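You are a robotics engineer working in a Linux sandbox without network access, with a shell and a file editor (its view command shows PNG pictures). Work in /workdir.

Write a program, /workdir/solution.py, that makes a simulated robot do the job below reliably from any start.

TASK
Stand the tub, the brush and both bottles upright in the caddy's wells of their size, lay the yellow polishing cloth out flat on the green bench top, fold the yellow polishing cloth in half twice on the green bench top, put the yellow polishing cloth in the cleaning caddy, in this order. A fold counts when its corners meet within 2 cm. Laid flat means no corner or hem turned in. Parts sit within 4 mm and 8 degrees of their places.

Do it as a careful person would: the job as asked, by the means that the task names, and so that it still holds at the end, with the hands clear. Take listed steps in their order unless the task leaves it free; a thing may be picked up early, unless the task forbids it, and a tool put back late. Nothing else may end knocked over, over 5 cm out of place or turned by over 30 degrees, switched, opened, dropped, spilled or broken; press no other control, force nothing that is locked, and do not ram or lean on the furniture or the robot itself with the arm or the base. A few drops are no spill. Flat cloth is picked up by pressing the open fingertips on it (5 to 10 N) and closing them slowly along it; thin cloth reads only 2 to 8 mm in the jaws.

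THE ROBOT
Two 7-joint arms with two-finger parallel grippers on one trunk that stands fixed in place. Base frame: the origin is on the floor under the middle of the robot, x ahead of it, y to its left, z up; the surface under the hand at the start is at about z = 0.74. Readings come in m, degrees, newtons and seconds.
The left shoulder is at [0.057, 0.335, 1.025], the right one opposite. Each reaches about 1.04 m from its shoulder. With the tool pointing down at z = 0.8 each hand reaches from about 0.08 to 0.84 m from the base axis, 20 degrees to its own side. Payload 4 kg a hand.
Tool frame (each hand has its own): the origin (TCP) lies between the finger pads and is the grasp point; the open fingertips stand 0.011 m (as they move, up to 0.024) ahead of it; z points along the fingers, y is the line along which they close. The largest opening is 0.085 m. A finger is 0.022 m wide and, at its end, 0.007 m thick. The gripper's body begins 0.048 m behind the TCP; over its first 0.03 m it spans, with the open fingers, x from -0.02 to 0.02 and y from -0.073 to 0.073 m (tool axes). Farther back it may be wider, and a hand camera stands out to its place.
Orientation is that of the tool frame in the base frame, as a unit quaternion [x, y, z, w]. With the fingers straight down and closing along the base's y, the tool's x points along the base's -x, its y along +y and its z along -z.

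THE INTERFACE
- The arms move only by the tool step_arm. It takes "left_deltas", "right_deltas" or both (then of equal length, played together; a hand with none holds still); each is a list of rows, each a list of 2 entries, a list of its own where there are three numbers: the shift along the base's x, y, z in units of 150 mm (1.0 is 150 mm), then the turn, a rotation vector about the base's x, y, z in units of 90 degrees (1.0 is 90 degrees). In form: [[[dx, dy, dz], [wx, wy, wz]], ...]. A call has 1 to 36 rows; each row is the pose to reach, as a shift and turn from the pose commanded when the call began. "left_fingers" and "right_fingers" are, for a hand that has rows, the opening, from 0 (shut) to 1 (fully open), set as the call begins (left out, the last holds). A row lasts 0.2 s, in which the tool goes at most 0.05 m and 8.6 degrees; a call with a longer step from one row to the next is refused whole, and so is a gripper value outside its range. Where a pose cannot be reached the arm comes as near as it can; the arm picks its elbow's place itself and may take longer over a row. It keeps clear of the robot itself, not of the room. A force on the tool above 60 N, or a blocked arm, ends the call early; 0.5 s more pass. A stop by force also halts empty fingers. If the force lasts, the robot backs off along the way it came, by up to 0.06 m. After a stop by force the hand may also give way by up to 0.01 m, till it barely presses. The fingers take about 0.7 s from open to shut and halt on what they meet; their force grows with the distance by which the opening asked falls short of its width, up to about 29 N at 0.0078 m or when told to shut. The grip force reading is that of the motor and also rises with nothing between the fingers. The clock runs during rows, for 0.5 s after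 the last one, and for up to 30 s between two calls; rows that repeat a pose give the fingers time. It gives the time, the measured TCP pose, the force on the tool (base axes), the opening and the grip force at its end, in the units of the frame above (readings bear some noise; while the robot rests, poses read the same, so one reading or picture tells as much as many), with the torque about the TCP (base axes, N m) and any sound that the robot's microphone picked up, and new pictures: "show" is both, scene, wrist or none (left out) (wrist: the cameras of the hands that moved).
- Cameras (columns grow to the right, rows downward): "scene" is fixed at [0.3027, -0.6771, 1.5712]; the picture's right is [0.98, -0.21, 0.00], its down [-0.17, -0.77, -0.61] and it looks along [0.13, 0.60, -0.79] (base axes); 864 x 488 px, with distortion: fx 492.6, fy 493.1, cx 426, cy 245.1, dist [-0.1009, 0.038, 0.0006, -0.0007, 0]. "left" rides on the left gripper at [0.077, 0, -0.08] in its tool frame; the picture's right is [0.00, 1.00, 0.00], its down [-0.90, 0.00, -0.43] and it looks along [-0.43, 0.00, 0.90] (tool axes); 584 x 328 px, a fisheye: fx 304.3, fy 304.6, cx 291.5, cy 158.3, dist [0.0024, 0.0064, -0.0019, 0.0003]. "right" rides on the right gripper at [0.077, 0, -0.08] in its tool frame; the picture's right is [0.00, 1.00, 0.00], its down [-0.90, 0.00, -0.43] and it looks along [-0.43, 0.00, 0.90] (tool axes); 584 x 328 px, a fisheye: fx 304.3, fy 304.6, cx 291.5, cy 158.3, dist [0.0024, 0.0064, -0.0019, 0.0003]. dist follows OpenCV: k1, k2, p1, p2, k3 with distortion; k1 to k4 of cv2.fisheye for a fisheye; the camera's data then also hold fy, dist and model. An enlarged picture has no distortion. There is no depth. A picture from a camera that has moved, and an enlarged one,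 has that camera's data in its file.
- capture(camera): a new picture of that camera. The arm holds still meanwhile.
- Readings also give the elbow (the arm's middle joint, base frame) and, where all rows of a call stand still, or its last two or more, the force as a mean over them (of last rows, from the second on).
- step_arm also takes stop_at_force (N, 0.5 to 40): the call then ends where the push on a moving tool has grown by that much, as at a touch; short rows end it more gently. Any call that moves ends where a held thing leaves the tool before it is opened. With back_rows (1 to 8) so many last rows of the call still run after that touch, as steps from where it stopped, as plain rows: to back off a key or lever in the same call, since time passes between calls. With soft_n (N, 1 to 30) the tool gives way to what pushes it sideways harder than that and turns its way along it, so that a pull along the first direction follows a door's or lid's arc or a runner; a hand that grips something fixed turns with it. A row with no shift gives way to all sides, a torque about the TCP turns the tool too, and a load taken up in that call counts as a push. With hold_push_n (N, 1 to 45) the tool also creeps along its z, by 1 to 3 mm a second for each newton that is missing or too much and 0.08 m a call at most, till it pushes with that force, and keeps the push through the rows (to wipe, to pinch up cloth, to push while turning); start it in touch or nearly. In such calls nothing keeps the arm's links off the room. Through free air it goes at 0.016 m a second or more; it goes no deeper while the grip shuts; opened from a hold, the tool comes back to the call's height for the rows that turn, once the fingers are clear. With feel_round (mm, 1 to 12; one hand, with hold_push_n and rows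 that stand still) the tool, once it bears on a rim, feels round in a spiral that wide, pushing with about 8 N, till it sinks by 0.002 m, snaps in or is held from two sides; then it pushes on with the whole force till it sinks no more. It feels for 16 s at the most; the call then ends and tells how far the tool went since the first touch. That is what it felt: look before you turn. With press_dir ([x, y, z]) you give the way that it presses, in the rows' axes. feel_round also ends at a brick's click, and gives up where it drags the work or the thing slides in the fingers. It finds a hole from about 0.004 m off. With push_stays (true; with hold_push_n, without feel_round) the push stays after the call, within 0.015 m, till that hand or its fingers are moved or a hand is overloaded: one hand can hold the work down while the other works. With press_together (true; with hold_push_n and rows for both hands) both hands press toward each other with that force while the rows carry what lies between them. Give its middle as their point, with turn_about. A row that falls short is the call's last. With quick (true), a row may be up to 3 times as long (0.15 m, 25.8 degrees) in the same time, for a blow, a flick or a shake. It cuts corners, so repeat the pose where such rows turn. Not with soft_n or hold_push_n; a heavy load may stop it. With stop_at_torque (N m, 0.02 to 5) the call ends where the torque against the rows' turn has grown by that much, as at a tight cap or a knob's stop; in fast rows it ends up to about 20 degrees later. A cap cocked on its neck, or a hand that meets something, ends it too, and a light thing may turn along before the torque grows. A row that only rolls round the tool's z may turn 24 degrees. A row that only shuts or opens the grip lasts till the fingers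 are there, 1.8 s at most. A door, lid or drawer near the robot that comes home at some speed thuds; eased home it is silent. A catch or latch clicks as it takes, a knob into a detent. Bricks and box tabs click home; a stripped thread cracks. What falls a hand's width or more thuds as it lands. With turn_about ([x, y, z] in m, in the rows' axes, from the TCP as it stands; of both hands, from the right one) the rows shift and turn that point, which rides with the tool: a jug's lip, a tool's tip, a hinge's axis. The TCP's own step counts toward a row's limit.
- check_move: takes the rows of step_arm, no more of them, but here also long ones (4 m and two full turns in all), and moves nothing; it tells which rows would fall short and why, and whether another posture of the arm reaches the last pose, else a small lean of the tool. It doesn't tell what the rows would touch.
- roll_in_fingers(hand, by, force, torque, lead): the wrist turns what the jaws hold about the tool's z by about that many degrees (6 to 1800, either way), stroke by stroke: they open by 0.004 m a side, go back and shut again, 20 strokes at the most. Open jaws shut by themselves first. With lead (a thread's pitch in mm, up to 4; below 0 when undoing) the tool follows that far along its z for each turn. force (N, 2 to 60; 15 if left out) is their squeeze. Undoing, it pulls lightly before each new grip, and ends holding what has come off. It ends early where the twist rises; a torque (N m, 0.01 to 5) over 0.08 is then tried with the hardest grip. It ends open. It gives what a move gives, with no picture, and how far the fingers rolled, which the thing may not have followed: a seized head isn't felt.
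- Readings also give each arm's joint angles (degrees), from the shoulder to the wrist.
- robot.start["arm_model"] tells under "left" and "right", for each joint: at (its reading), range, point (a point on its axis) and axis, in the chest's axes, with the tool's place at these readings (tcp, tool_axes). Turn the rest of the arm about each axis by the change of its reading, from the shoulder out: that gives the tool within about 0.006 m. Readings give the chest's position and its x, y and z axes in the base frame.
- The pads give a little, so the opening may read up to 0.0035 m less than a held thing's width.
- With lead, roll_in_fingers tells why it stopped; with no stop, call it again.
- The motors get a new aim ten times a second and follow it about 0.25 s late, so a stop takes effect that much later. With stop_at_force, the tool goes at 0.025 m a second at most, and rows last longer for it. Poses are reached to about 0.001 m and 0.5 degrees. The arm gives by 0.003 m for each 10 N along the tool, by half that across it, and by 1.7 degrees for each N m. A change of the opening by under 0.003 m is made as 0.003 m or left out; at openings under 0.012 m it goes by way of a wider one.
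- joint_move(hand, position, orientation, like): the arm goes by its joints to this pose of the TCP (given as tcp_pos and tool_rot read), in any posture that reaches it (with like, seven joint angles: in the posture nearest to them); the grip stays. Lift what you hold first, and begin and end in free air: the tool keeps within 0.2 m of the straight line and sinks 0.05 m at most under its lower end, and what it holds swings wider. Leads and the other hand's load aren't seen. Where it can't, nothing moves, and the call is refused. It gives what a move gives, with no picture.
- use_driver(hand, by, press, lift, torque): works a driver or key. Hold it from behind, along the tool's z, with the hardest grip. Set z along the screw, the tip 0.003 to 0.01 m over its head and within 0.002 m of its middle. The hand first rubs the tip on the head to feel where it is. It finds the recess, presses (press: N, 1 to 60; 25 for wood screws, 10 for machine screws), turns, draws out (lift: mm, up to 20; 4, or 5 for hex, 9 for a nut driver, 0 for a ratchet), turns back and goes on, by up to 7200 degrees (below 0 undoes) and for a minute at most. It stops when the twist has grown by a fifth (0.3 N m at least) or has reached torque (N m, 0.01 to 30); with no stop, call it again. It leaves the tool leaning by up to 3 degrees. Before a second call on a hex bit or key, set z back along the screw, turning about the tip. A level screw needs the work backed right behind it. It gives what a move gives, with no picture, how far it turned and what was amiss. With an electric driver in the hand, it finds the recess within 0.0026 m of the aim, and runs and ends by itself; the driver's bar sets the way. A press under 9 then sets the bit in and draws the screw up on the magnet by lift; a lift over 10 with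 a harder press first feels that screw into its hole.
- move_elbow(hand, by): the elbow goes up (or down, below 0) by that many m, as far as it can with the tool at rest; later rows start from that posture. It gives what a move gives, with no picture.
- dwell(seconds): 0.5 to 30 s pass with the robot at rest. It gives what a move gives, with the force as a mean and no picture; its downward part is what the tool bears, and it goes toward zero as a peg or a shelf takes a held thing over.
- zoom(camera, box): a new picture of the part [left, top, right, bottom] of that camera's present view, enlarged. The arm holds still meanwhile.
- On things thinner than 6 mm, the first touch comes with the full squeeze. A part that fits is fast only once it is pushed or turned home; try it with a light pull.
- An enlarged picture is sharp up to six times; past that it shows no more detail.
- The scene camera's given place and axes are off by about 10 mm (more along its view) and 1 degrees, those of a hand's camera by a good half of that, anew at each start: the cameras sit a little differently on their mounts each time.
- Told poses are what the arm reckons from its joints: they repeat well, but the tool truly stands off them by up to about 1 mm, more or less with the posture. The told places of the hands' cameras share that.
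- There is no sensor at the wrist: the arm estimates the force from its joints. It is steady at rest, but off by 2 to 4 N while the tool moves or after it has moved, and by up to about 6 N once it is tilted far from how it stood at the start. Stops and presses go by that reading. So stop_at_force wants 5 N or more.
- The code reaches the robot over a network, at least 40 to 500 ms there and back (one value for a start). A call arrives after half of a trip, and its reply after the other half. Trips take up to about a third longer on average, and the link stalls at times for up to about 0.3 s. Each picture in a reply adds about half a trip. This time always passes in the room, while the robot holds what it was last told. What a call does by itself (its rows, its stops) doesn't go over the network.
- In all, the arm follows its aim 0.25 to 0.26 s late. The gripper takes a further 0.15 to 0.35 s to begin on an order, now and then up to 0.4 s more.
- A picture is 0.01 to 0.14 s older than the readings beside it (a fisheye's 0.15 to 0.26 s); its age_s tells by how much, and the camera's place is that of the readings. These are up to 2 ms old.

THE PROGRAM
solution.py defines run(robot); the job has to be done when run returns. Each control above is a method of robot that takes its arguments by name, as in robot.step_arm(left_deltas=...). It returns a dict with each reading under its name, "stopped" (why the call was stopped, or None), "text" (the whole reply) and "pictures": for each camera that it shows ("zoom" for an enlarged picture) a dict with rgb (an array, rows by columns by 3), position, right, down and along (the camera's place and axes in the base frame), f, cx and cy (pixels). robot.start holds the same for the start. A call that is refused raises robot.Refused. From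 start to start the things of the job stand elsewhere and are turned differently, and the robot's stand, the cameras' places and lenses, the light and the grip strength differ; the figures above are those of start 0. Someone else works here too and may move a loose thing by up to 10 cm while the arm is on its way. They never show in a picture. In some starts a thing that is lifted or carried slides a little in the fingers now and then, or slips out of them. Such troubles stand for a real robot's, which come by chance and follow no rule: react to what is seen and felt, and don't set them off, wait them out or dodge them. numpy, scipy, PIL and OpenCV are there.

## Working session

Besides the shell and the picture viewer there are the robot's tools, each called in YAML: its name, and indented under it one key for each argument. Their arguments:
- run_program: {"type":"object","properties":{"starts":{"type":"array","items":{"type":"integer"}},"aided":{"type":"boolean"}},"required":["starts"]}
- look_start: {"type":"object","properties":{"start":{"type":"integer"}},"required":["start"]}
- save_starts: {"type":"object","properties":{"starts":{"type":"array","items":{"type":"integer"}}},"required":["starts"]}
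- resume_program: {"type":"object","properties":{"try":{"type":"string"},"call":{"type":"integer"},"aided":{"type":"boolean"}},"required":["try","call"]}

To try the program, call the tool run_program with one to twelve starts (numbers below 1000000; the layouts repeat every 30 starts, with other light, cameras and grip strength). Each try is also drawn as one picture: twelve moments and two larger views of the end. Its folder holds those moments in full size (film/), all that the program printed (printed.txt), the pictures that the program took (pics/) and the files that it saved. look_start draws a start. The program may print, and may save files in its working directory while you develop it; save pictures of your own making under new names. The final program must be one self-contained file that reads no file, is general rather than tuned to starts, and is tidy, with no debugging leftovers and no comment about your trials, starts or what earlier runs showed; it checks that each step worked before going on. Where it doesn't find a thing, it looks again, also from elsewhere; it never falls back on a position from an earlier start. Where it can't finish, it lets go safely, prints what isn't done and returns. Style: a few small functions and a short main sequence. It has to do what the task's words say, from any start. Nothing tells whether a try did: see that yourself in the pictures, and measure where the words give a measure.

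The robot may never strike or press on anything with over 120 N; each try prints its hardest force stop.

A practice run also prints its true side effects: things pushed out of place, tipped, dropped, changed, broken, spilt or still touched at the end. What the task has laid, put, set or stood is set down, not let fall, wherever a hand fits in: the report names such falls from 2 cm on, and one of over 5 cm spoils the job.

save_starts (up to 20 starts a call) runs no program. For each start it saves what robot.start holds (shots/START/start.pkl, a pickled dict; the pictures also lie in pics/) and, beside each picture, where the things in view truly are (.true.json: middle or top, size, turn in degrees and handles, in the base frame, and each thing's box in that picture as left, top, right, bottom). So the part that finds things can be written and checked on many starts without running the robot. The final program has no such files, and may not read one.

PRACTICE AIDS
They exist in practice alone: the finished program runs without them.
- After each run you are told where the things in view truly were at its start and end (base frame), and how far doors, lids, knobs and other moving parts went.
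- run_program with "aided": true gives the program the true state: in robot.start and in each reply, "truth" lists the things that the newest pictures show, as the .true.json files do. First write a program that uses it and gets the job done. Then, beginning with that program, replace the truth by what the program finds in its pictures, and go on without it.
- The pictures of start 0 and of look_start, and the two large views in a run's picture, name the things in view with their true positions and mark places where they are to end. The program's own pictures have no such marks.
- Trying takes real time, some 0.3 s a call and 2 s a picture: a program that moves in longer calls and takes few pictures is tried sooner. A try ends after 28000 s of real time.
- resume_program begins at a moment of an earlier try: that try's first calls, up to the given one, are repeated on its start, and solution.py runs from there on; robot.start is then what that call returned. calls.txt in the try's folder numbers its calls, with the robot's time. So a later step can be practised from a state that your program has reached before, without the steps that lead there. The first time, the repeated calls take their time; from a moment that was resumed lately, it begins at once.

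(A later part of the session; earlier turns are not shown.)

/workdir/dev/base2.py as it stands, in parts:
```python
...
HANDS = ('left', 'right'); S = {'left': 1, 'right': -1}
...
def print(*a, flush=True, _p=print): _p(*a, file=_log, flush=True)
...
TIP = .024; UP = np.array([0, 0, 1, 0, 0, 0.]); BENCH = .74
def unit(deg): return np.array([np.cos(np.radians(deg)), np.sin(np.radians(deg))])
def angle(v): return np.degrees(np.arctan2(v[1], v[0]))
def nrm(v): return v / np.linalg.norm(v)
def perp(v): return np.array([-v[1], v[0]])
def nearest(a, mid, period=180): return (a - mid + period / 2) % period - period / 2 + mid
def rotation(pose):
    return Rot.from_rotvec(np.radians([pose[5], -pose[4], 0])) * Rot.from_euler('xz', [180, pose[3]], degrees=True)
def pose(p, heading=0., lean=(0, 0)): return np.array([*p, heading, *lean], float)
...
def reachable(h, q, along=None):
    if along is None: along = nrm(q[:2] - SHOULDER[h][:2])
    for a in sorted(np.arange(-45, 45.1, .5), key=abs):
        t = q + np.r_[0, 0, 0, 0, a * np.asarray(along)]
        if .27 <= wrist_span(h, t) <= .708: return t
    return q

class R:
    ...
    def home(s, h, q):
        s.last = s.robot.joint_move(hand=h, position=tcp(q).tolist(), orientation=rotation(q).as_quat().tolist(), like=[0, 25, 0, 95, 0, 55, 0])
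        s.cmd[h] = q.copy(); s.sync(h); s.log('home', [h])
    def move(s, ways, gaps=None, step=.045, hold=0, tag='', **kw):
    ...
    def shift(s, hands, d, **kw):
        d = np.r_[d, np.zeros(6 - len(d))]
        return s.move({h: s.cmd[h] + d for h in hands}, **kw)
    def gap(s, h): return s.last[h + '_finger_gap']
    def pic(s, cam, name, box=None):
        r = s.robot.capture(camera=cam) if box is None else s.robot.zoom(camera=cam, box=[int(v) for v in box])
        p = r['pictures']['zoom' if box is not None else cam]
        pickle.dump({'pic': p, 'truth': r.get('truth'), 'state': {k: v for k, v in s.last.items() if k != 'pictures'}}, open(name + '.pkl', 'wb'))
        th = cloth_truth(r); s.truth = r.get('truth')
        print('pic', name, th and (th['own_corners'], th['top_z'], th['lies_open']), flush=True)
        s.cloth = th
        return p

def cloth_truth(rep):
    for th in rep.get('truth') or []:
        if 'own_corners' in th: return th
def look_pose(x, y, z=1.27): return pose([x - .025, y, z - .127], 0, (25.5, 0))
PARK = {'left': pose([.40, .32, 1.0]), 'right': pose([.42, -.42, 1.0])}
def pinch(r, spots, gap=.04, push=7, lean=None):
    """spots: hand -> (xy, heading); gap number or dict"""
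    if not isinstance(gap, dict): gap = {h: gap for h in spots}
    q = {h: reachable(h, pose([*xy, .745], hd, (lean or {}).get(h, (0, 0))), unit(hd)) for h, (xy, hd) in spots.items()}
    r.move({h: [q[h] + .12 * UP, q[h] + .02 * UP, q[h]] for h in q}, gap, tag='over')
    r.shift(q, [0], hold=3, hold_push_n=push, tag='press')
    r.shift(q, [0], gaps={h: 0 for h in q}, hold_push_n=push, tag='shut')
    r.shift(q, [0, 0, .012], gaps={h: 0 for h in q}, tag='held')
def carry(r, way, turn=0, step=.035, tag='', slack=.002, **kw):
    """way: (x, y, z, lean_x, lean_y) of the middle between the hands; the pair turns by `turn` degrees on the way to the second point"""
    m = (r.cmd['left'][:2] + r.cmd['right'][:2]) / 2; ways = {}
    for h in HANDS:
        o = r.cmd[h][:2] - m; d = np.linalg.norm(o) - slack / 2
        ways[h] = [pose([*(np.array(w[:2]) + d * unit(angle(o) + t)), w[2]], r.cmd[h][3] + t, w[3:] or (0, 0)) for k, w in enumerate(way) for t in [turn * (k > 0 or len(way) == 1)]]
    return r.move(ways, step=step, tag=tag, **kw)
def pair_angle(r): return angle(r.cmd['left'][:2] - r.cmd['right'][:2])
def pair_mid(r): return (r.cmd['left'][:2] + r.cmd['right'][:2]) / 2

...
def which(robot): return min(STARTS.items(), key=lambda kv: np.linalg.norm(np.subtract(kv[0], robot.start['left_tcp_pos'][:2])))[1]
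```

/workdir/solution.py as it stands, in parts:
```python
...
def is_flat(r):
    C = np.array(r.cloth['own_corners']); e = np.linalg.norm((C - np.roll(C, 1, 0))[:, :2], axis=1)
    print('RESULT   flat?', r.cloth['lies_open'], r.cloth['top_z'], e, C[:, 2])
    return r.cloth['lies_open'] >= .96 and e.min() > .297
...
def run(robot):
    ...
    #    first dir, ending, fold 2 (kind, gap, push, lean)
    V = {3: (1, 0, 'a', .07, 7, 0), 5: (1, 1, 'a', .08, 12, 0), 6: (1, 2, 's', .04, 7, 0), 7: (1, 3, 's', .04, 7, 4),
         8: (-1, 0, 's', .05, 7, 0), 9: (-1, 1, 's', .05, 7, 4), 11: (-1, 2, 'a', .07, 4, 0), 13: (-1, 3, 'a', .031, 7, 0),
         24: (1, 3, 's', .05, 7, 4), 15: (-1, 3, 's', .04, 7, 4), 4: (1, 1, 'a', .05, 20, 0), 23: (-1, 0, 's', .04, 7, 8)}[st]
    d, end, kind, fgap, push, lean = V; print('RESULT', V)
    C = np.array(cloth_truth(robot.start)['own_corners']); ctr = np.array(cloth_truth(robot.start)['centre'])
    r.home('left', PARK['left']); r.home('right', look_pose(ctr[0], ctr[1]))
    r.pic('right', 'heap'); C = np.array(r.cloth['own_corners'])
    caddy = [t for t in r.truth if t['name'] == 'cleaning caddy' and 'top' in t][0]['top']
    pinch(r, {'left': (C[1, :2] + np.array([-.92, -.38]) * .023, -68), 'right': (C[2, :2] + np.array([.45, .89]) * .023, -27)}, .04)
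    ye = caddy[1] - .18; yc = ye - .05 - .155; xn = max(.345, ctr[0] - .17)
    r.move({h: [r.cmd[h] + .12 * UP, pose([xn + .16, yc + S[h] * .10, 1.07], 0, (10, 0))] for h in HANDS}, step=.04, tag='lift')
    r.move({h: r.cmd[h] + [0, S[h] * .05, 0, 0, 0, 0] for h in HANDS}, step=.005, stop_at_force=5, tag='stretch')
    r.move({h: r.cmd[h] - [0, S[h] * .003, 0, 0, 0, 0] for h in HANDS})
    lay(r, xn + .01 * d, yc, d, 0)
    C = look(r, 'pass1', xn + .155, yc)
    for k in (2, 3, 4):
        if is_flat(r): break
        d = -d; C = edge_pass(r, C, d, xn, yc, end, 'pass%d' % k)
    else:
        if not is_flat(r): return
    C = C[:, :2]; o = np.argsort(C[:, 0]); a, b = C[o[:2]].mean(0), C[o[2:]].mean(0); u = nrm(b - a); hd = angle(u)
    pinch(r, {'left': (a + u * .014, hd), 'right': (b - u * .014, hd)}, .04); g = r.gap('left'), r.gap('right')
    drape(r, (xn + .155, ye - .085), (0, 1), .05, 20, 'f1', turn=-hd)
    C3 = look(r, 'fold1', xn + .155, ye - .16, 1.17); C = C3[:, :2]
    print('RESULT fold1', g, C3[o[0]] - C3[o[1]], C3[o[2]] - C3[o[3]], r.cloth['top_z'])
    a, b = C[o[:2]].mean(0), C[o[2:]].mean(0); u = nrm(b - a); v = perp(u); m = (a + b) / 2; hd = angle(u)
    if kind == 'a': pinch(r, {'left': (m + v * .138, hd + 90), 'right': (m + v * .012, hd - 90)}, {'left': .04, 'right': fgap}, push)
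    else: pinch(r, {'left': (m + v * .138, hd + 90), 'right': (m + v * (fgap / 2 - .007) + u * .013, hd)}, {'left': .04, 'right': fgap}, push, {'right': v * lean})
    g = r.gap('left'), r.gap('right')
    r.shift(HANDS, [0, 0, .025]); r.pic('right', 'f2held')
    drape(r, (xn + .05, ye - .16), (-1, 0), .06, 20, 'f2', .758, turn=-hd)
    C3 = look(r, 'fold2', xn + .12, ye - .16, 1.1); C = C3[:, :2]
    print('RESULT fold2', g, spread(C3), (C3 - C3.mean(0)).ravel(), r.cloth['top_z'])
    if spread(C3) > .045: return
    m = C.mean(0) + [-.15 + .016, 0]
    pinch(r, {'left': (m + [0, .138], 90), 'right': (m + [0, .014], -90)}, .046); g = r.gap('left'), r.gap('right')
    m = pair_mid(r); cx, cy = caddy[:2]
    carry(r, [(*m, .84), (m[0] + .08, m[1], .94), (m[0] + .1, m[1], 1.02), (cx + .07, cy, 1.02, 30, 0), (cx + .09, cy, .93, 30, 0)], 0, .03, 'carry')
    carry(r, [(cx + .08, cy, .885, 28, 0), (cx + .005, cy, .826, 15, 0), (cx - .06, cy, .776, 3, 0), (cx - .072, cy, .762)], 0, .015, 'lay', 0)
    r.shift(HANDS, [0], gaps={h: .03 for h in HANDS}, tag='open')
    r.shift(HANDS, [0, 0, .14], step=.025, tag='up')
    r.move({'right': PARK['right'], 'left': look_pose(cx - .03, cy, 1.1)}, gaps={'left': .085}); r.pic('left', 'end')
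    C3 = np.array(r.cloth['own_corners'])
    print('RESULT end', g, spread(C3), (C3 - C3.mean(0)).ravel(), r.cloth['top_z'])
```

View /workdir/pics/v.png

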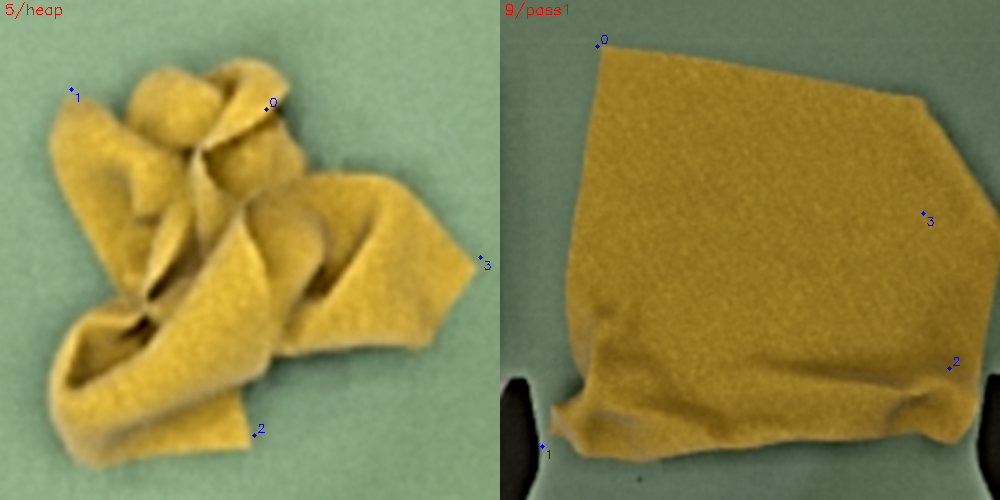

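```bash
cd /workdir; cat >> dev/base2.py <<'E'
def view(xy, height, heading=0, tilt=0):
    """pose whose camera looks at xy on the bench from `height` above it; tilt = camera's tilt from straight down toward the tool's back"""
    q = pose([0, 0, 0], heading, (25.5 - tilt) * unit(heading)); r = rotation(q); along = r.apply([-.43, 0, .903])
    q[:3] = np.r_[xy, BENCH] - along * height / -along[2] - r.apply([.077, 0, -.08 - TIP])
    return q
E
cat > dev/e11.py <<'E'
def look(r, name, x, y, z=1.22):
    r.move({'left': PARK['left'], 'right': look_pose(x - .04, y, z)}, gaps={'right': .085}); r.pic('right', name)
    return np.array(r.cloth['own_corners'])
def lay(r, xn, yc, d, sweep, L=.30, turn=0):
    xe = xn + .155 + d * .143; xs = min(xe - d * .40, .72); T = abs(xe - xs); top = BENCH + L + .07; m = pair_mid(r)
    if r.cmd['left'][2] < .9: carry(r, [(*m, .85), (xn + .155, yc, top)], turn, .04, 'lift')
    lean = 30 * (d < 0)
    way = [(0, L + .07, 1), (0, L + .02, 1), (.15, L - .015, 1), (.38, L - .085, .8), (.75, .075, .3), (.93, .032, 0), (1, .022, 0)]
    carry(r, [(xs + d * T * f, yc, BENCH + h, lean * k, 0) for f, h, k in way], 0, .035, 'lay', 0)
    q = {h: reachable(h, pose([*r.cmd[h][:2], .7455], r.cmd[h][3]), unit(r.cmd[h][3])) for h in HANDS}
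    for h in HANDS: q[h][0] -= d * .004
    r.move(q, step=.01, tag='down')
    r.shift(HANDS, [0], gaps={h: .04 for h in HANDS}, tag='open')
    if sweep: r.move({h: reachable(h, r.cmd[h] + [d * .045, 0, 0, 0, 0, 0], unit(r.cmd[h][3])) for h in HANDS}, step=.01, tag='sweep')
    r.shift(HANDS, [0, 0, .12], tag='up')
def edge_pass(r, C, d, xn, yc, name):
    o = np.argsort(d * C[:, 0])[2:]; a, b = C[o[np.argsort(-C[o, 1])], :2]
    v = nrm(a - b); u = d * perp(v)
    pinch(r, {'left': (a - v * .014 + u * .013, nearest(angle(v), -90)), 'right': (b + v * .014 + u * .013, nearest(angle(v), 90))}, .04)
    lay(r, xn, yc, d, True, turn=90 - pair_angle(r))
    return look(r, name, xn + .155, yc)
def drape(r, end, d, travel, lean, zrel, turn):
    m = pair_mid(r); s0 = np.array(end) - d * travel; L = .145
    carry(r, [(*m, BENCH + L), (*m, BENCH + L + .04, *(-d * lean)), (*s0, BENCH + L + .04, *(-d * lean))], turn, .025, 'lift')
    way = [(0, L + .015, 1), (.23, L - .012, 1), (.43, L - .04, .8), (.73, .05, .4), (.94, zrel + .008, 0), (1, zrel, 0)]
    carry(r, [(*(s0 + d * travel * f), BENCH + h, *(-d * lean * k)) for f, h, k in way], 0, .02, 'lay', 0)
    r.shift(HANDS, [0], gaps={h: .03 for h in HANDS}, tag='open')
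    r.shift(HANDS, [0, 0, .12], step=.025, tag='up')
def is_flat(r):
    C = np.array(r.cloth['own_corners']); e = np.linalg.norm((C - np.roll(C, 1, 0))[:, :2], axis=1)
    print('RESULT   flat?', r.cloth['lies_open'], r.cloth['top_z'], e.round(3), C[:, 2])
    return r.cloth['lies_open'] >= .96 and e.min() > .297
def spread(C3): return round(max(np.linalg.norm(a - b) for a in C3 for b in C3), 4)
def mm(v): return (np.asarray(v) * 1000).round().astype(int).tolist()
def outline(r, name):
    """corners of the silhouette's rectangle, true corners used to take out the camera's error"""
    return np.array(r.cloth['corners'])[:, :2]
def run(robot):
    r = R(robot); st = which(robot)
    #    first dir, c2 bite (gap, inset), fold 2 (gap, push), transfer (inner, push, steps)
    V = {3: (1, .04, .003, .05, 20, .025, 10, 4), 5: (1, .034, -.005, .04, 20, .035, 10, 4), 6: (1, .04, -.006, .05, 14, .025, 20, 4), 7: (1, .034, -.005, .06, 20, .035, 20, 4),
         8: (-1, .04, .003, .05, 20, .025, 20, 1), 9: (-1, .034, -.005, .05, 28, .035, 20, 1), 11: (-1, .04, -.006, .04, 20, .018, 10, 1), 13: (-1, .034, -.005, .06, 14, .018, 10, 3),
         24: (1, .04, -.006, .05, 20, .025, 10, 4), 15: (1, .04, .003, .04, 28, .025, 20, 4), 4: (1, .034, -.005, .05, 20, .018, 20, 3), 23: (1, .04, -.006, .06, 20, .035, 10, 4)}[st]
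    d, g2, in2, fgap, push, inner, tpush, steps = V; print('RESULT', V)
    C = np.array(cloth_truth(robot.start)['own_corners']); ctr = np.array(cloth_truth(robot.start)['centre'])
    caddy = [t for t in robot.start['truth'] if t['name'] == 'cleaning caddy' and 'top' in t][0]['top']; w = np.array(caddy[:2]) - [0, .146]
    r.home('right', PARK['right']); r.home('left', view((.42, .15), .55)); r.pic('left', 'cal_l0')
    for k, (ht, hd, tilt) in enumerate([(.27, -90, 0), (.27, 0, 0), (.27, 90, 15), (.27, -180, 25)]):
        r.move({'left': view(w, ht, hd, tilt)}); r.pic('left', 'cal_l%d' % (k + 1))
    r.pic('left', 'cal_lz', [146, 76, 438, 240])
    r.move({'left': view((w[0] - .19, w[1] + .13), .33, 0, 25)}); r.pic('left', 'tray0')
    r.move({'left': view((w[0] - .19, w[1] + .13), .33, -60, 25)}); r.pic('left', 'tray1')
    r.move({'left': PARK['left'] + [0, .1, 0, 0, 0, 0]})
    for k, (ht, hd, tilt) in enumerate([(.27, 90, 0), (.27, 0, 0), (.27, -80, 25), (.45, 45, 0)]):
        r.move({'right': view(w, ht, hd, tilt)}); r.pic('right', 'cal_r%d' % (k + 1))
    r.move({'right': view(ctr[:2] - [.03, 0], .34)})
    r.pic('right', 'heap'); C = np.array(r.cloth['own_corners'])
    caddy = ([t for t in r.truth if t['name'] == 'cleaning caddy' and 'top' in t] + [{'top': caddy}])[0]['top']
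    pinch(r, {'left': (C[1, :2] + np.array([-.92, -.38]) * (g2 / 2 + in2), -68), 'right': (C[2, :2] + np.array([.7, .7]) * (g2 / 2 + in2), -45)}, g2)
    print('RESULT heap', r.gap('left'), r.gap('right'))
    ye = caddy[1] - .18; yc = ye - .05 - .155; xn = max(.335, ctr[0] - .185)
    r.move({h: [r.cmd[h] + .12 * UP, pose([xn + .16, yc + S[h] * .10, 1.11], 0, (10, 0))] for h in HANDS}, step=.04, tag='lift')
    r.move({h: r.cmd[h] + [0, S[h] * .055, 0, 0, 0, 0] for h in HANDS}, step=.005, stop_at_force=5, tag='stretch')
    r.move({h: r.cmd[h] - [0, S[h] * .003, 0, 0, 0, 0] for h in HANDS})
    print('RESULT span', r.cmd['left'][1] - r.cmd['right'][1])
    lay(r, xn + .01 * d, yc, d, False)
    C = look(r, 'pass1', xn + .155, yc)
    for k in (2, 3, 4):
        if is_flat(r): break
        d = -d; C = edge_pass(r, C, d, xn, yc, 'pass%d' % k)
    else:
        if not is_flat(r): return
    C = C[:, :2]; o = np.argsort(C[:, 1]); b, a = C[o[:2]].mean(0), C[o[2:]].mean(0); u = nrm(b - a); hd = angle(u)
    pinch(r, {'left': (a + u * .014, hd), 'right': (b - u * .014, hd)}, .04); g = r.gap('left'), r.gap('right')
    drape(r, (max(.45, ctr[0] + .03), ye - .085), unit(70), .26, 25, .014, -20 - hd)
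    C3 = look(r, 'fold1', ctr[0], ye - .16, 1.17); C = C3[:, :2]
    print('RESULT fold1', g, mm(C3[o[0]] - C3[o[1]]), mm(C3[o[2]] - C3[o[3]]), r.cloth['top_z'])
    Q = outline(r, 'fold1'); Q = Q[np.argsort(Q @ unit(70))]; m, e = Q[:2].mean(0), Q[2:].mean(0)
    u = nrm(Q[2] - Q[3]); u *= np.sign(u[0]); v = perp(u); hd = angle(u); m = e - v * (e - m) @ v if 0 else e - v * np.dot(e - m, v)
    pinch(r, {'left': (e - v * .016, hd + 90), 'right': (m + v * .013, hd - 90)}, fgap, push)
    g = r.gap('left'), r.gap('right')
    drape(r, (xn + .025, ye - .15), unit(180), .26, 25, .018, -hd)
    C3 = look(r, 'fold2', xn + .1, ye - .15, 1.1); C = C3[:, :2]
    print('RESULT fold2', g, spread(C3), mm(C3 - C3.mean(0)), r.cloth['top_z'])
    if spread(C3) > .045: return
    Q = outline(r, 'fold2'); Q = Q[np.argsort(Q[:, 0])][:2]; b, a = Q[np.argsort(Q[:, 1])]; v = nrm(a - b); u = -perp(v); hd = angle(u); G = inner + .009
    q = {'left': pose([*(a - v * .016 + u * (inner - G / 2)), .748], hd + 90), 'right': pose([*(b + v * .016 + u * (inner - G / 2)), .748], hd - 90)}
    r.move({h: [q[h] + .12 * UP, q[h] + .02 * UP, q[h]] for h in q}, {h: G for h in q}, tag='over')
    r.shift(q, [0], hold=3, hold_push_n=tpush, tag='press')
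    if steps > 1:
        dg = (G - .012) / (steps - 1)
        for k in range(1, steps): r.shift(q, [*(u * dg / 2)], gaps={h: G - k * dg for h in q}, hold=2, hold_push_n=tpush, tag='step')
    r.shift(q, [*(u * .003 * (steps > 1))], gaps={h: 0 for h in q}, hold_push_n=tpush, tag='shut')
    r.shift(q, [0, 0, .012], gaps={h: 0 for h in q}, tag='held'); g = r.gap('left'), r.gap('right'); r.pic('left', 'theld')
    m = pair_mid(r); cx, cy = caddy[:2]
    carry(r, [(*m, .84), (m[0] + .08, m[1], .94), (m[0] + .1, m[1], 1.02), (cx + .07, cy, 1.02, 30, 0), (cx + .10, cy, .93, 30, 0)], -hd, .03, 'carry')
    carry(r, [(cx + .10, cy, .895, 30, 0), (cx + .06, cy, .87, 26, 0), (cx + .0, cy, .826, 15, 0), (cx - .06, cy, .776, 3, 0), (cx - .072, cy, .762)], 0, .015, 'lay', 0)
    r.shift(HANDS, [0], gaps={h: .03 for h in HANDS}, tag='open')
    r.shift(HANDS, [0, 0, .14], step=.025, tag='up')
    r.move({'right': PARK['right'], 'left': look_pose(cx - .03, cy, 1.1)}, gaps={'left': .085}); r.pic('left', 'end')
    C3 = np.array(r.cloth['own_corners'])
    print('RESULT end', g, spread(C3), mm(C3 - C3.mean(0)), r.cloth['top_z'])
E
sed -i 's/m = e - v \* (e - m) @ v if 0 else e/m = e/' dev/e11.py
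cat dev/base2.py dev/e11.py > solution.py; python3 -c "import ast;ast.parse(open('solution.py').read())"; python3 - <<'E'
import pickle
for n in ('fold1','fold2'):
    d=pickle.load(open(f'/workdir/runs/013_start4/{n}.pkl','rb')); print([t for t in d['truth'] if 'own_corners' in t][0]['corners'])
E
```

```text
[[0.344, -0.154, 0.754], [0.347, -0.309, 0.743], [0.656, -0.31, 0.741], [0.66, -0.156, 0.755]]
[[0.371, -0.319, 0.753], [0.529, -0.338, 0.741], [0.55, -0.184, 0.753], [0.393, -0.167, 0.748]]
```

run_program:
  starts: [3,5,6,7,8,9,11,13,24,15,4,23]
  aided: true

```text
start 3: the program ran to its end; ended at 254 s after 97 calls; force stops 0; side effects: none; picture: runs/014_start3/film.png
truly, at the start (base frame, m): cleaning caddy middle [0.553, 0.17, 0.754], turned -91.0 degrees; green swab tub middle [0.357, 0.254, 0.78], turned -90.0 degrees; blue screen spray middle [0.357, 0.124, 0.792], turned -90.0 degrees; red keyboard brush middle [0.357, 0.186, 0.78], turned -90.0 degrees; orange dropper bottle middle [0.358, 0.066, 0.779], turned -90.0 degrees; yellow polishing cloth middle [0.495, -0.237, 0.759], its own corners [[0.562, -0.26, 0.741], [0.572, -0.166, 0.741], [0.405, -0.254, 0.741], [0.491, -0.363, 0.741]], 25% lying open; green bench top top [0.63, -0.255, 0.74], turned -90.0 degrees; cleaning caddy top [0.554, 0.204, 0.744], turned -91.0 degrees; bottle tray middle [0.357, 0.166, 0.744], turned -90.0 degrees
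truly, at the end (base frame, m): cleaning caddy middle [0.566, 0.191, 0.754], turned -94.0 degrees; green swab tub middle [0.357, 0.254, 0.78], turned -90.0 degrees; blue screen spray middle [0.357, 0.124, 0.792], turned -90.0 degrees; red keyboard brush middle [0.357, 0.186, 0.78], turned -90.0 degrees; orange dropper bottle middle [0.358, 0.066, 0.779], turned -90.0 degrees; yellow polishing cloth middle [0.386, -0.12, 0.752], its own corners [[0.4, 0.04, 0.756], [0.381, -0.062, 0.754], [0.417, -0.285, 0.749], [0.415, -0.256, 0.752]], 26% lying open; green bench top top [0.63, -0.255, 0.74], turned -90.0 degrees; cleaning caddy top [0.569, 0.225, 0.744], turned -94.0 degrees; bottle tray middle [0.357, 0.166, 0.744], turned -90.0 degrees

start 5: the program ran to its end; ended at 197 s after 73 calls; force stops 0; side effects: none; picture: runs/014_start5/film.png
truly, at the start (base frame, m): cleaning caddy middle [0.555, 0.17, 0.754], turned -90.0 degrees; green swab tub middle [0.361, 0.256, 0.78], turned -90.0 degrees; blue screen spray middle [0.361, 0.126, 0.792], turned -90.0 degrees; red keyboard brush middle [0.361, 0.188, 0.78], turned -90.0 degrees; orange dropper bottle middle [0.36, 0.068, 0.779], turned -90.0 degrees; yellow polishing cloth middle [0.495, -0.237, 0.759], its own corners [[0.562, -0.26, 0.741], [0.572, -0.166, 0.741], [0.405, -0.254, 0.741], [0.491, -0.363, 0.741]], 25% lying open; green bench top top [0.63, -0.255, 0.74], turned -90.0 degrees; cleaning caddy top [0.555, 0.204, 0.744], turned -90.0 degrees; bottle tray middle [0.361, 0.168, 0.744], turned -90.0 degrees
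truly, at the end (base frame, m): cleaning caddy middle [0.555, 0.17, 0.754], turned -90.0 degrees; green swab tub middle [0.361, 0.256, 0.78], turned -90.0 degrees; blue screen spray middle [0.361, 0.126, 0.792], turned -90.0 degrees; red keyboard brush middle [0.361, 0.188, 0.78], turned -90.0 degrees; orange dropper bottle middle [0.36, 0.068, 0.779], turned -90.0 degrees; yellow polishing cloth middle [0.444, -0.093, 0.751], its own corners [[0.503, -0.188, 0.744], [0.477, -0.097, 0.741], [0.568, -0.064, 0.741], [0.476, -0.216, 0.741]], 34% lying open; green bench top top [0.63, -0.255, 0.74], turned -90.0 degrees; cleaning caddy top [0.555, 0.204, 0.744], turned -90.0 degrees; bottle tray middle [0.361, 0.168, 0.744], turned -90.0 degrees

start 6: the program ran to its end; ended at 198 s after 77 calls; force stops 0; side effects: none; picture: runs/014_start6/film.png
truly, at the start (base frame, m): cleaning caddy middle [0.549, 0.18, 0.754], turned -90.0 degrees; green swab tub middle [0.351, 0.28, 0.78], turned -88.0 degrees; blue screen spray middle [0.355, 0.15, 0.792], turned -88.0 degrees; red keyboard brush middle [0.353, 0.212, 0.78], turned -88.0 degrees; orange dropper bottle middle [0.357, 0.092, 0.779], turned -88.0 degrees; yellow polishing cloth middle [0.495, -0.237, 0.759], its own corners [[0.562, -0.26, 0.741], [0.572, -0.166, 0.741], [0.405, -0.254, 0.741], [0.491, -0.363, 0.741]], 25% lying open; green bench top top [0.63, -0.255, 0.74], turned -90.0 degrees; cleaning caddy top [0.549, 0.214, 0.744], turned -90.0 degrees; bottle tray middle [0.354, 0.192, 0.744], turned -88.0 degrees
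truly, at the end (base frame, m): cleaning caddy middle [0.549, 0.181, 0.754], turned -90.0 degrees; green swab tub middle [0.351, 0.28, 0.78], turned -88.0 degrees; blue screen spray middle [0.355, 0.15, 0.792], turned -88.0 degrees; red keyboard brush middle [0.353, 0.212, 0.78], turned -88.0 degrees; orange dropper bottle middle [0.357, 0.092, 0.779], turned -88.0 degrees; yellow polishing cloth middle [0.416, -0.076, 0.745], its own corners [[0.349, -0.097, 0.741], [0.635, -0.072, 0.75], [0.398, -0.084, 0.741], [0.26, -0.081, 0.665]], 59% lying open; green bench top top [0.63, -0.255, 0.74], turned -90.0 degrees; cleaning caddy top [0.549, 0.215, 0.744], turned -90.0 degrees; bottle tray middle [0.354, 0.192, 0.744], turned -88.0 degrees

start 7: the program ran to its end; ended at 224 s after 77 calls; force stops 3, the hardest at 68 N; side effects: none; picture: runs/014_start7/film.png
truly, at the start (base frame, m): cleaning caddy middle [0.44, 0.168, 0.754], turned -88.0 degrees; green swab tub middle [0.268, 0.258, 0.78], turned -90.0 degrees; blue screen spray middle [0.268, 0.128, 0.792], turned -90.0 degrees; red keyboard brush middle [0.268, 0.19, 0.78], turned -90.0 degrees; orange dropper bottle middle [0.268, 0.07, 0.779], turned -90.0 degrees; yellow polishing cloth middle [0.395, -0.237, 0.759], its own corners [[0.462, -0.26, 0.741], [0.472, -0.166, 0.741], [0.305, -0.254, 0.741], [0.391, -0.363, 0.741]], 25% lying open; green bench top top [0.53, -0.255, 0.74], turned -90.0 degrees; cleaning caddy top [0.439, 0.202, 0.744], turned -88.0 degrees; bottle tray middle [0.268, 0.17, 0.744], turned -90.0 degrees
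truly, at the end (base frame, m): cleaning caddy middle [0.44, 0.168, 0.754], turned -88.0 degrees; green swab tub middle [0.268, 0.258, 0.78], turned -90.0 degrees; blue screen spray middle [0.268, 0.128, 0.792], turned -90.0 degrees; red keyboard brush middle [0.268, 0.19, 0.78], turned -90.0 degrees; orange dropper bottle middle [0.268, 0.07, 0.779], turned -90.0 degrees; yellow polishing cloth middle [0.576, -0.19, 0.755], its own corners [[0.518, -0.122, 0.741], [0.53, -0.162, 0.754], [0.566, -0.262, 0.745], [0.564, -0.266, 0.741]], 26% lying open; green bench top top [0.53, -0.255, 0.74], turned -90.0 degrees; cleaning caddy top [0.439, 0.202, 0.744], turned -88.0 degrees; bottle tray middle [0.268, 0.17, 0.744], turned -90.0 degrees

start 8: the program ran to its end; ended at 223 s after 84 calls; force stops 0; side effects: none; picture: runs/014_start8/film.png
truly, at the start (base frame, m): cleaning caddy middle [0.6, 0.162, 0.754], turned -90.0 degrees; green swab tub middle [0.403, 0.246, 0.78], turned -90.0 degrees; blue screen spray middle [0.404, 0.116, 0.792], turned -90.0 degrees; red keyboard brush middle [0.404, 0.178, 0.78], turned -90.0 degrees; orange dropper bottle middle [0.405, 0.058, 0.779], turned -90.0 degrees; yellow polishing cloth middle [0.545, -0.237, 0.759], its own corners [[0.612, -0.26, 0.741], [0.622, -0.166, 0.741], [0.455, -0.254, 0.741], [0.541, -0.363, 0.741]], 25% lying open; green bench top top [0.68, -0.255, 0.74], turned -90.0 degrees; cleaning caddy top [0.6, 0.196, 0.744], turned -90.0 degrees; bottle tray middle [0.404, 0.158, 0.744], turned -90.0 degrees
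truly, at the end (base frame, m): cleaning caddy middle [0.6, 0.162, 0.754], turned -90.0 degrees; green swab tub middle [0.403, 0.246, 0.78], turned -90.0 degrees; blue screen spray middle [0.404, 0.116, 0.792], turned -90.0 degrees; red keyboard brush middle [0.404, 0.178, 0.78], turned -90.0 degrees; orange dropper bottle middle [0.405, 0.058, 0.779], turned -90.0 degrees; yellow polishing cloth middle [0.591, 0.211, 0.752], its own corners [[0.668, 0.179, 0.748], [0.646, 0.123, 0.745], [0.67, 0.142, 0.751], [0.7, 0.198, 0.757]], 30% lying open; green bench top top [0.68, -0.255, 0.74], turned -90.0 degrees; cleaning caddy top [0.6, 0.196, 0.744], turned -90.0 degrees; bottle tray middle [0.404, 0.158, 0.744], turned -90.0 degrees

start 9: the program ran to its end; ended at 199 s after 73 calls; force stops 0; side effects: none; picture: runs/014_start9/film.png
truly, at the start (base frame, m): cleaning caddy middle [0.502, 0.157, 0.754], turned -88.0 degrees; green swab tub middle [0.311, 0.287, 0.78], turned -88.0 degrees; blue screen spray middle [0.315, 0.157, 0.792], turned -88.0 degrees; red keyboard brush middle [0.313, 0.219, 0.78], turned -88.0 degrees; orange dropper bottle middle [0.317, 0.099, 0.779], turned -88.0 degrees; yellow polishing cloth middle [0.445, -0.237, 0.759], its own corners [[0.512, -0.26, 0.741], [0.522, -0.166, 0.741], [0.355, -0.254, 0.741], [0.441, -0.363, 0.741]], 25% lying open; green bench top top [0.58, -0.255, 0.74], turned -90.0 degrees; cleaning caddy top [0.501, 0.191, 0.744], turned -88.0 degrees; bottle tray middle [0.314, 0.199, 0.744], turned -88.0 degrees
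truly, at the end (base frame, m): cleaning caddy middle [0.502, 0.157, 0.754], turned -88.0 degrees; green swab tub middle [0.311, 0.287, 0.78], turned -88.0 degrees; blue screen spray middle [0.315, 0.157, 0.792], turned -88.0 degrees; red keyboard brush middle [0.313, 0.219, 0.78], turned -88.0 degrees; orange dropper bottle middle [0.317, 0.099, 0.779], turned -88.0 degrees; yellow polishing cloth middle [0.438, -0.121, 0.748], its own corners [[0.56, -0.074, 0.741], [0.481, -0.215, 0.741], [0.492, -0.225, 0.741], [0.556, -0.123, 0.752]], 35% lying open; green bench top top [0.58, -0.255, 0.74], turned -90.0 degrees; cleaning caddy top [0.501, 0.191, 0.744], turned -88.0 degrees; bottle tray middle [0.314, 0.199, 0.744], turned -88.0 degrees

start 11: the program ran to its end; ended at 214 s after 84 calls; force stops 0; side effects: none; picture: runs/014_start11/film.png
truly, at the start (base frame, m): cleaning caddy middle [0.555, 0.22, 0.754], turned -90.0 degrees; green swab tub middle [0.363, 0.331, 0.78], turned -90.0 degrees; blue screen spray middle [0.362, 0.201, 0.792], turned -90.0 degrees; red keyboard brush middle [0.363, 0.263, 0.78], turned -90.0 degrees; orange dropper bottle middle [0.362, 0.143, 0.779], turned -90.0 degrees; yellow polishing cloth middle [0.495, -0.187, 0.759], its own corners [[0.562, -0.21, 0.741], [0.572, -0.116, 0.741], [0.405, -0.204, 0.741], [0.491, -0.313, 0.741]], 25% lying open; green bench top top [0.63, -0.205, 0.74], turned -90.0 degrees; cleaning caddy top [0.555, 0.254, 0.744], turned -90.0 degrees; bottle tray middle [0.362, 0.243, 0.744], turned -90.0 degrees
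truly, at the end (base frame, m): cleaning caddy middle [0.555, 0.22, 0.754], turned -90.0 degrees; green swab tub middle [0.363, 0.331, 0.78], turned -90.0 degrees; blue screen spray middle [0.362, 0.201, 0.792], turned -90.0 degrees; red keyboard brush middle [0.363, 0.263, 0.78], turned -90.0 degrees; orange dropper bottle middle [0.362, 0.143, 0.779], turned -90.0 degrees; yellow polishing cloth middle [0.555, 0.268, 0.751], its own corners [[0.633, 0.246, 0.745], [0.615, 0.182, 0.745], [0.624, 0.178, 0.745], [0.657, 0.266, 0.754]], 30% lying open; green bench top top [0.63, -0.205, 0.74], turned -90.0 degrees; cleaning caddy top [0.555, 0.254, 0.744], turned -90.0 degrees; bottle tray middle [0.362, 0.243, 0.744], turned -90.0 degrees

start 13: the program ran to its end; ended at 191 s after 77 calls; force stops 1, the hardest at 60 N; side effects: none; picture: runs/014_start13/film.png
truly, at the start (base frame, m): cleaning caddy middle [0.495, 0.158, 0.754], turned -91.0 degrees; green swab tub middle [0.308, 0.288, 0.78], turned -90.0 degrees; blue screen spray middle [0.309, 0.158, 0.792], turned -90.0 degrees; red keyboard brush middle [0.308, 0.22, 0.78], turned -90.0 degrees; orange dropper bottle middle [0.309, 0.1, 0.779], turned -90.0 degrees; yellow polishing cloth middle [0.445, -0.237, 0.759], its own corners [[0.512, -0.26, 0.741], [0.522, -0.166, 0.741], [0.355, -0.254, 0.741], [0.441, -0.363, 0.741]], 25% lying open; green bench top top [0.58, -0.255, 0.74], turned -90.0 degrees; cleaning caddy top [0.496, 0.192, 0.744], turned -91.0 degrees; bottle tray middle [0.308, 0.2, 0.744], turned -90.0 degrees
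truly, at the end (base frame, m): cleaning caddy middle [0.495, 0.158, 0.754], turned -91.0 degrees; green swab tub middle [0.308, 0.288, 0.78], turned -90.0 degrees; blue screen spray middle [0.309, 0.158, 0.792], turned -90.0 degrees; red keyboard brush middle [0.308, 0.22, 0.78], turned -90.0 degrees; orange dropper bottle middle [0.309, 0.1, 0.779], turned -90.0 degrees; yellow polishing cloth middle [0.447, -0.113, 0.753], its own corners [[0.401, -0.167, 0.764], [0.65, -0.118, 0.751], [0.374, -0.121, 0.763], [0.348, -0.099, 0.741]], 36% lying open; green bench top top [0.58, -0.255, 0.74], turned -90.0 degrees; cleaning caddy top [0.496, 0.192, 0.744], turned -91.0 degrees; bottle tray middle [0.308, 0.2, 0.744], turned -90.0 degrees

start 24: the program ran to its end; ended at 219 s after 87 calls; force stops 0; side effects: none; picture: runs/014_start24/film.png
truly, at the start (base frame, m): cleaning caddy middle [0.54, 0.059, 0.754], turned -89.0 degrees; green swab tub middle [0.352, 0.177, 0.78], turned -89.0 degrees; blue screen spray middle [0.354, 0.047, 0.792], turned -89.0 degrees; red keyboard brush middle [0.353, 0.109, 0.78], turned -89.0 degrees; orange dropper bottle middle [0.355, -0.011, 0.779], turned -89.0 degrees; yellow polishing cloth middle [0.495, -0.337, 0.759], its own corners [[0.562, -0.36, 0.741], [0.572, -0.266, 0.741], [0.405, -0.354, 0.741], [0.491, -0.463, 0.741]], 25% lying open; green bench top top [0.63, -0.355, 0.74], turned -90.0 degrees; cleaning caddy top [0.54, 0.093, 0.744], turned -89.0 degrees; bottle tray middle [0.353, 0.089, 0.744], turned -89.0 degrees
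truly, at the end (base frame, m): cleaning caddy middle [0.54, 0.059, 0.754], turned -89.0 degrees; green swab tub middle [0.352, 0.177, 0.78], turned -89.0 degrees; blue screen spray middle [0.354, 0.047, 0.792], turned -89.0 degrees; red keyboard brush middle [0.353, 0.109, 0.78], turned -89.0 degrees; orange dropper bottle middle [0.355, -0.011, 0.779], turned -89.0 degrees; yellow polishing cloth middle [0.529, 0.09, 0.748], its own corners [[0.594, 0.016, 0.746], [0.607, 0.024, 0.745], [0.611, 0.015, 0.745], [0.61, 0.016, 0.749]], 26% lying open; green bench top top [0.63, -0.355, 0.74], turned -90.0 degrees; cleaning caddy top [0.54, 0.093, 0.744], turned -89.0 degrees; bottle tray middle [0.353, 0.089, 0.744], turned -89.0 degrees

start 15: the program ran to its end; ended at 197 s after 77 calls; force stops 0; side effects: none; picture: runs/014_start15/film.png
truly, at the start (base frame, m): cleaning caddy middle [0.499, 0.114, 0.754], turned -90.0 degrees; green swab tub middle [0.324, 0.199, 0.78], turned -91.0 degrees; blue screen spray middle [0.32, 0.069, 0.792], turned -91.0 degrees; red keyboard brush middle [0.322, 0.131, 0.78], turned -91.0 degrees; orange dropper bottle middle [0.319, 0.011, 0.779], turned -91.0 degrees; yellow polishing cloth middle [0.445, -0.287, 0.759], its own corners [[0.512, -0.31, 0.741], [0.522, -0.216, 0.741], [0.355, -0.304, 0.741], [0.441, -0.413, 0.741]], 25% lying open; green bench top top [0.58, -0.305, 0.74], turned -90.0 degrees; cleaning caddy top [0.5, 0.148, 0.744], turned -90.0 degrees; bottle tray middle [0.321, 0.111, 0.744], turned -91.0 degrees
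truly, at the end (base frame, m): cleaning caddy middle [0.499, 0.114, 0.754], turned -90.0 degrees; green swab tub middle [0.324, 0.199, 0.78], turned -91.0 degrees; blue screen spray middle [0.32, 0.069, 0.792], turned -91.0 degrees; red keyboard brush middle [0.322, 0.131, 0.78], turned -91.0 degrees; orange dropper bottle middle [0.319, 0.011, 0.779], turned -91.0 degrees; yellow polishing cloth middle [0.463, -0.254, 0.741], its own corners [[0.318, -0.086, 0.741], [0.628, -0.114, 0.75], [0.606, -0.423, 0.741], [0.315, -0.386, 0.741]], 100% lying open; green bench top top [0.58, -0.305, 0.74], turned -90.0 degrees; cleaning caddy top [0.5, 0.148, 0.744], turned -90.0 degrees; bottle tray middle [0.321, 0.111, 0.744], turned -91.0 degrees

start 4: the program ran to its end; ended at 205 s after 77 calls; force stops 1, the hardest at 72 N; side effects: none; picture: runs/014_start4/film.png
truly, at the start (base frame, m): cleaning caddy middle [0.44, 0.063, 0.754], turned -92.0 degrees; green swab tub middle [0.258, 0.167, 0.78], turned -92.0 degrees; blue screen spray middle [0.252, 0.037, 0.792], turned -92.0 degrees; red keyboard brush middle [0.255, 0.099, 0.78], turned -92.0 degrees; orange dropper bottle middle [0.25, -0.021, 0.779], turned -92.0 degrees; yellow polishing cloth middle [0.395, -0.337, 0.759], its own corners [[0.462, -0.36, 0.741], [0.472, -0.266, 0.741], [0.305, -0.354, 0.741], [0.391, -0.463, 0.741]], 25% lying open; green bench top top [0.53, -0.355, 0.74], turned -90.0 degrees; cleaning caddy top [0.441, 0.097, 0.744], turned -92.0 degrees; bottle tray middle [0.254, 0.079, 0.744], turned -92.0 degrees
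truly, at the end (base frame, m): cleaning caddy middle [0.44, 0.063, 0.754], turned -92.0 degrees; green swab tub middle [0.258, 0.167, 0.78], turned -92.0 degrees; blue screen spray middle [0.252, 0.037, 0.792], turned -92.0 degrees; red keyboard brush middle [0.255, 0.099, 0.78], turned -92.0 degrees; orange dropper bottle middle [0.25, -0.021, 0.779], turned -92.0 degrees; yellow polishing cloth middle [0.675, -0.217, 0.753], its own corners [[0.805, -0.158, 0.741], [0.757, -0.193, 0.741], [0.734, -0.305, 0.742], [0.602, -0.172, 0.741]], 27% lying open; green bench top top [0.53, -0.355, 0.74], turned -90.0 degrees; cleaning caddy top [0.441, 0.097, 0.744], turned -92.0 degrees; bottle tray middle [0.254, 0.079, 0.744], turned -92.0 degrees

start 23: the program ran to its end; ended at 193 s after 73 calls; force stops 0; side effects: none; picture: runs/014_start23/film.png
truly, at the start (base frame, m): cleaning caddy middle [0.505, 0.27, 0.754], turned -90.0 degrees; green swab tub middle [0.331, 0.367, 0.78], turned -91.0 degrees; blue screen spray middle [0.329, 0.237, 0.792], turned -91.0 degrees; red keyboard brush middle [0.33, 0.299, 0.78], turned -91.0 degrees; orange dropper bottle middle [0.327, 0.179, 0.779], turned -91.0 degrees; yellow polishing cloth middle [0.445, -0.137, 0.759], its own corners [[0.512, -0.16, 0.741], [0.522, -0.066, 0.741], [0.355, -0.154, 0.741], [0.441, -0.263, 0.741]], 25% lying open; green bench top top [0.58, -0.155, 0.74], turned -90.0 degrees; cleaning caddy top [0.505, 0.304, 0.744], turned -90.0 degrees; bottle tray middle [0.33, 0.279, 0.744], turned -91.0 degrees
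truly, at the end (base frame, m): cleaning caddy middle [0.505, 0.274, 0.754], turned -91.0 degrees; green swab tub middle [0.331, 0.367, 0.78], turned -91.0 degrees; blue screen spray middle [0.329, 0.237, 0.792], turned -91.0 degrees; red keyboard brush middle [0.33, 0.299, 0.78], turned -91.0 degrees; orange dropper bottle middle [0.327, 0.179, 0.779], turned -91.0 degrees; yellow polishing cloth middle [0.424, -0.013, 0.747], its own corners [[0.494, -0.101, 0.741], [0.534, 0.002, 0.741], [0.519, -0.036, 0.748], [0.49, -0.092, 0.743]], 31% lying open; green bench top top [0.58, -0.155, 0.74], turned -90.0 degrees; cleaning caddy top [0.505, 0.308, 0.744], turned -91.0 degrees; bottle tray middle [0.33, 0.279, 0.744], turned -91.0 degrees
```

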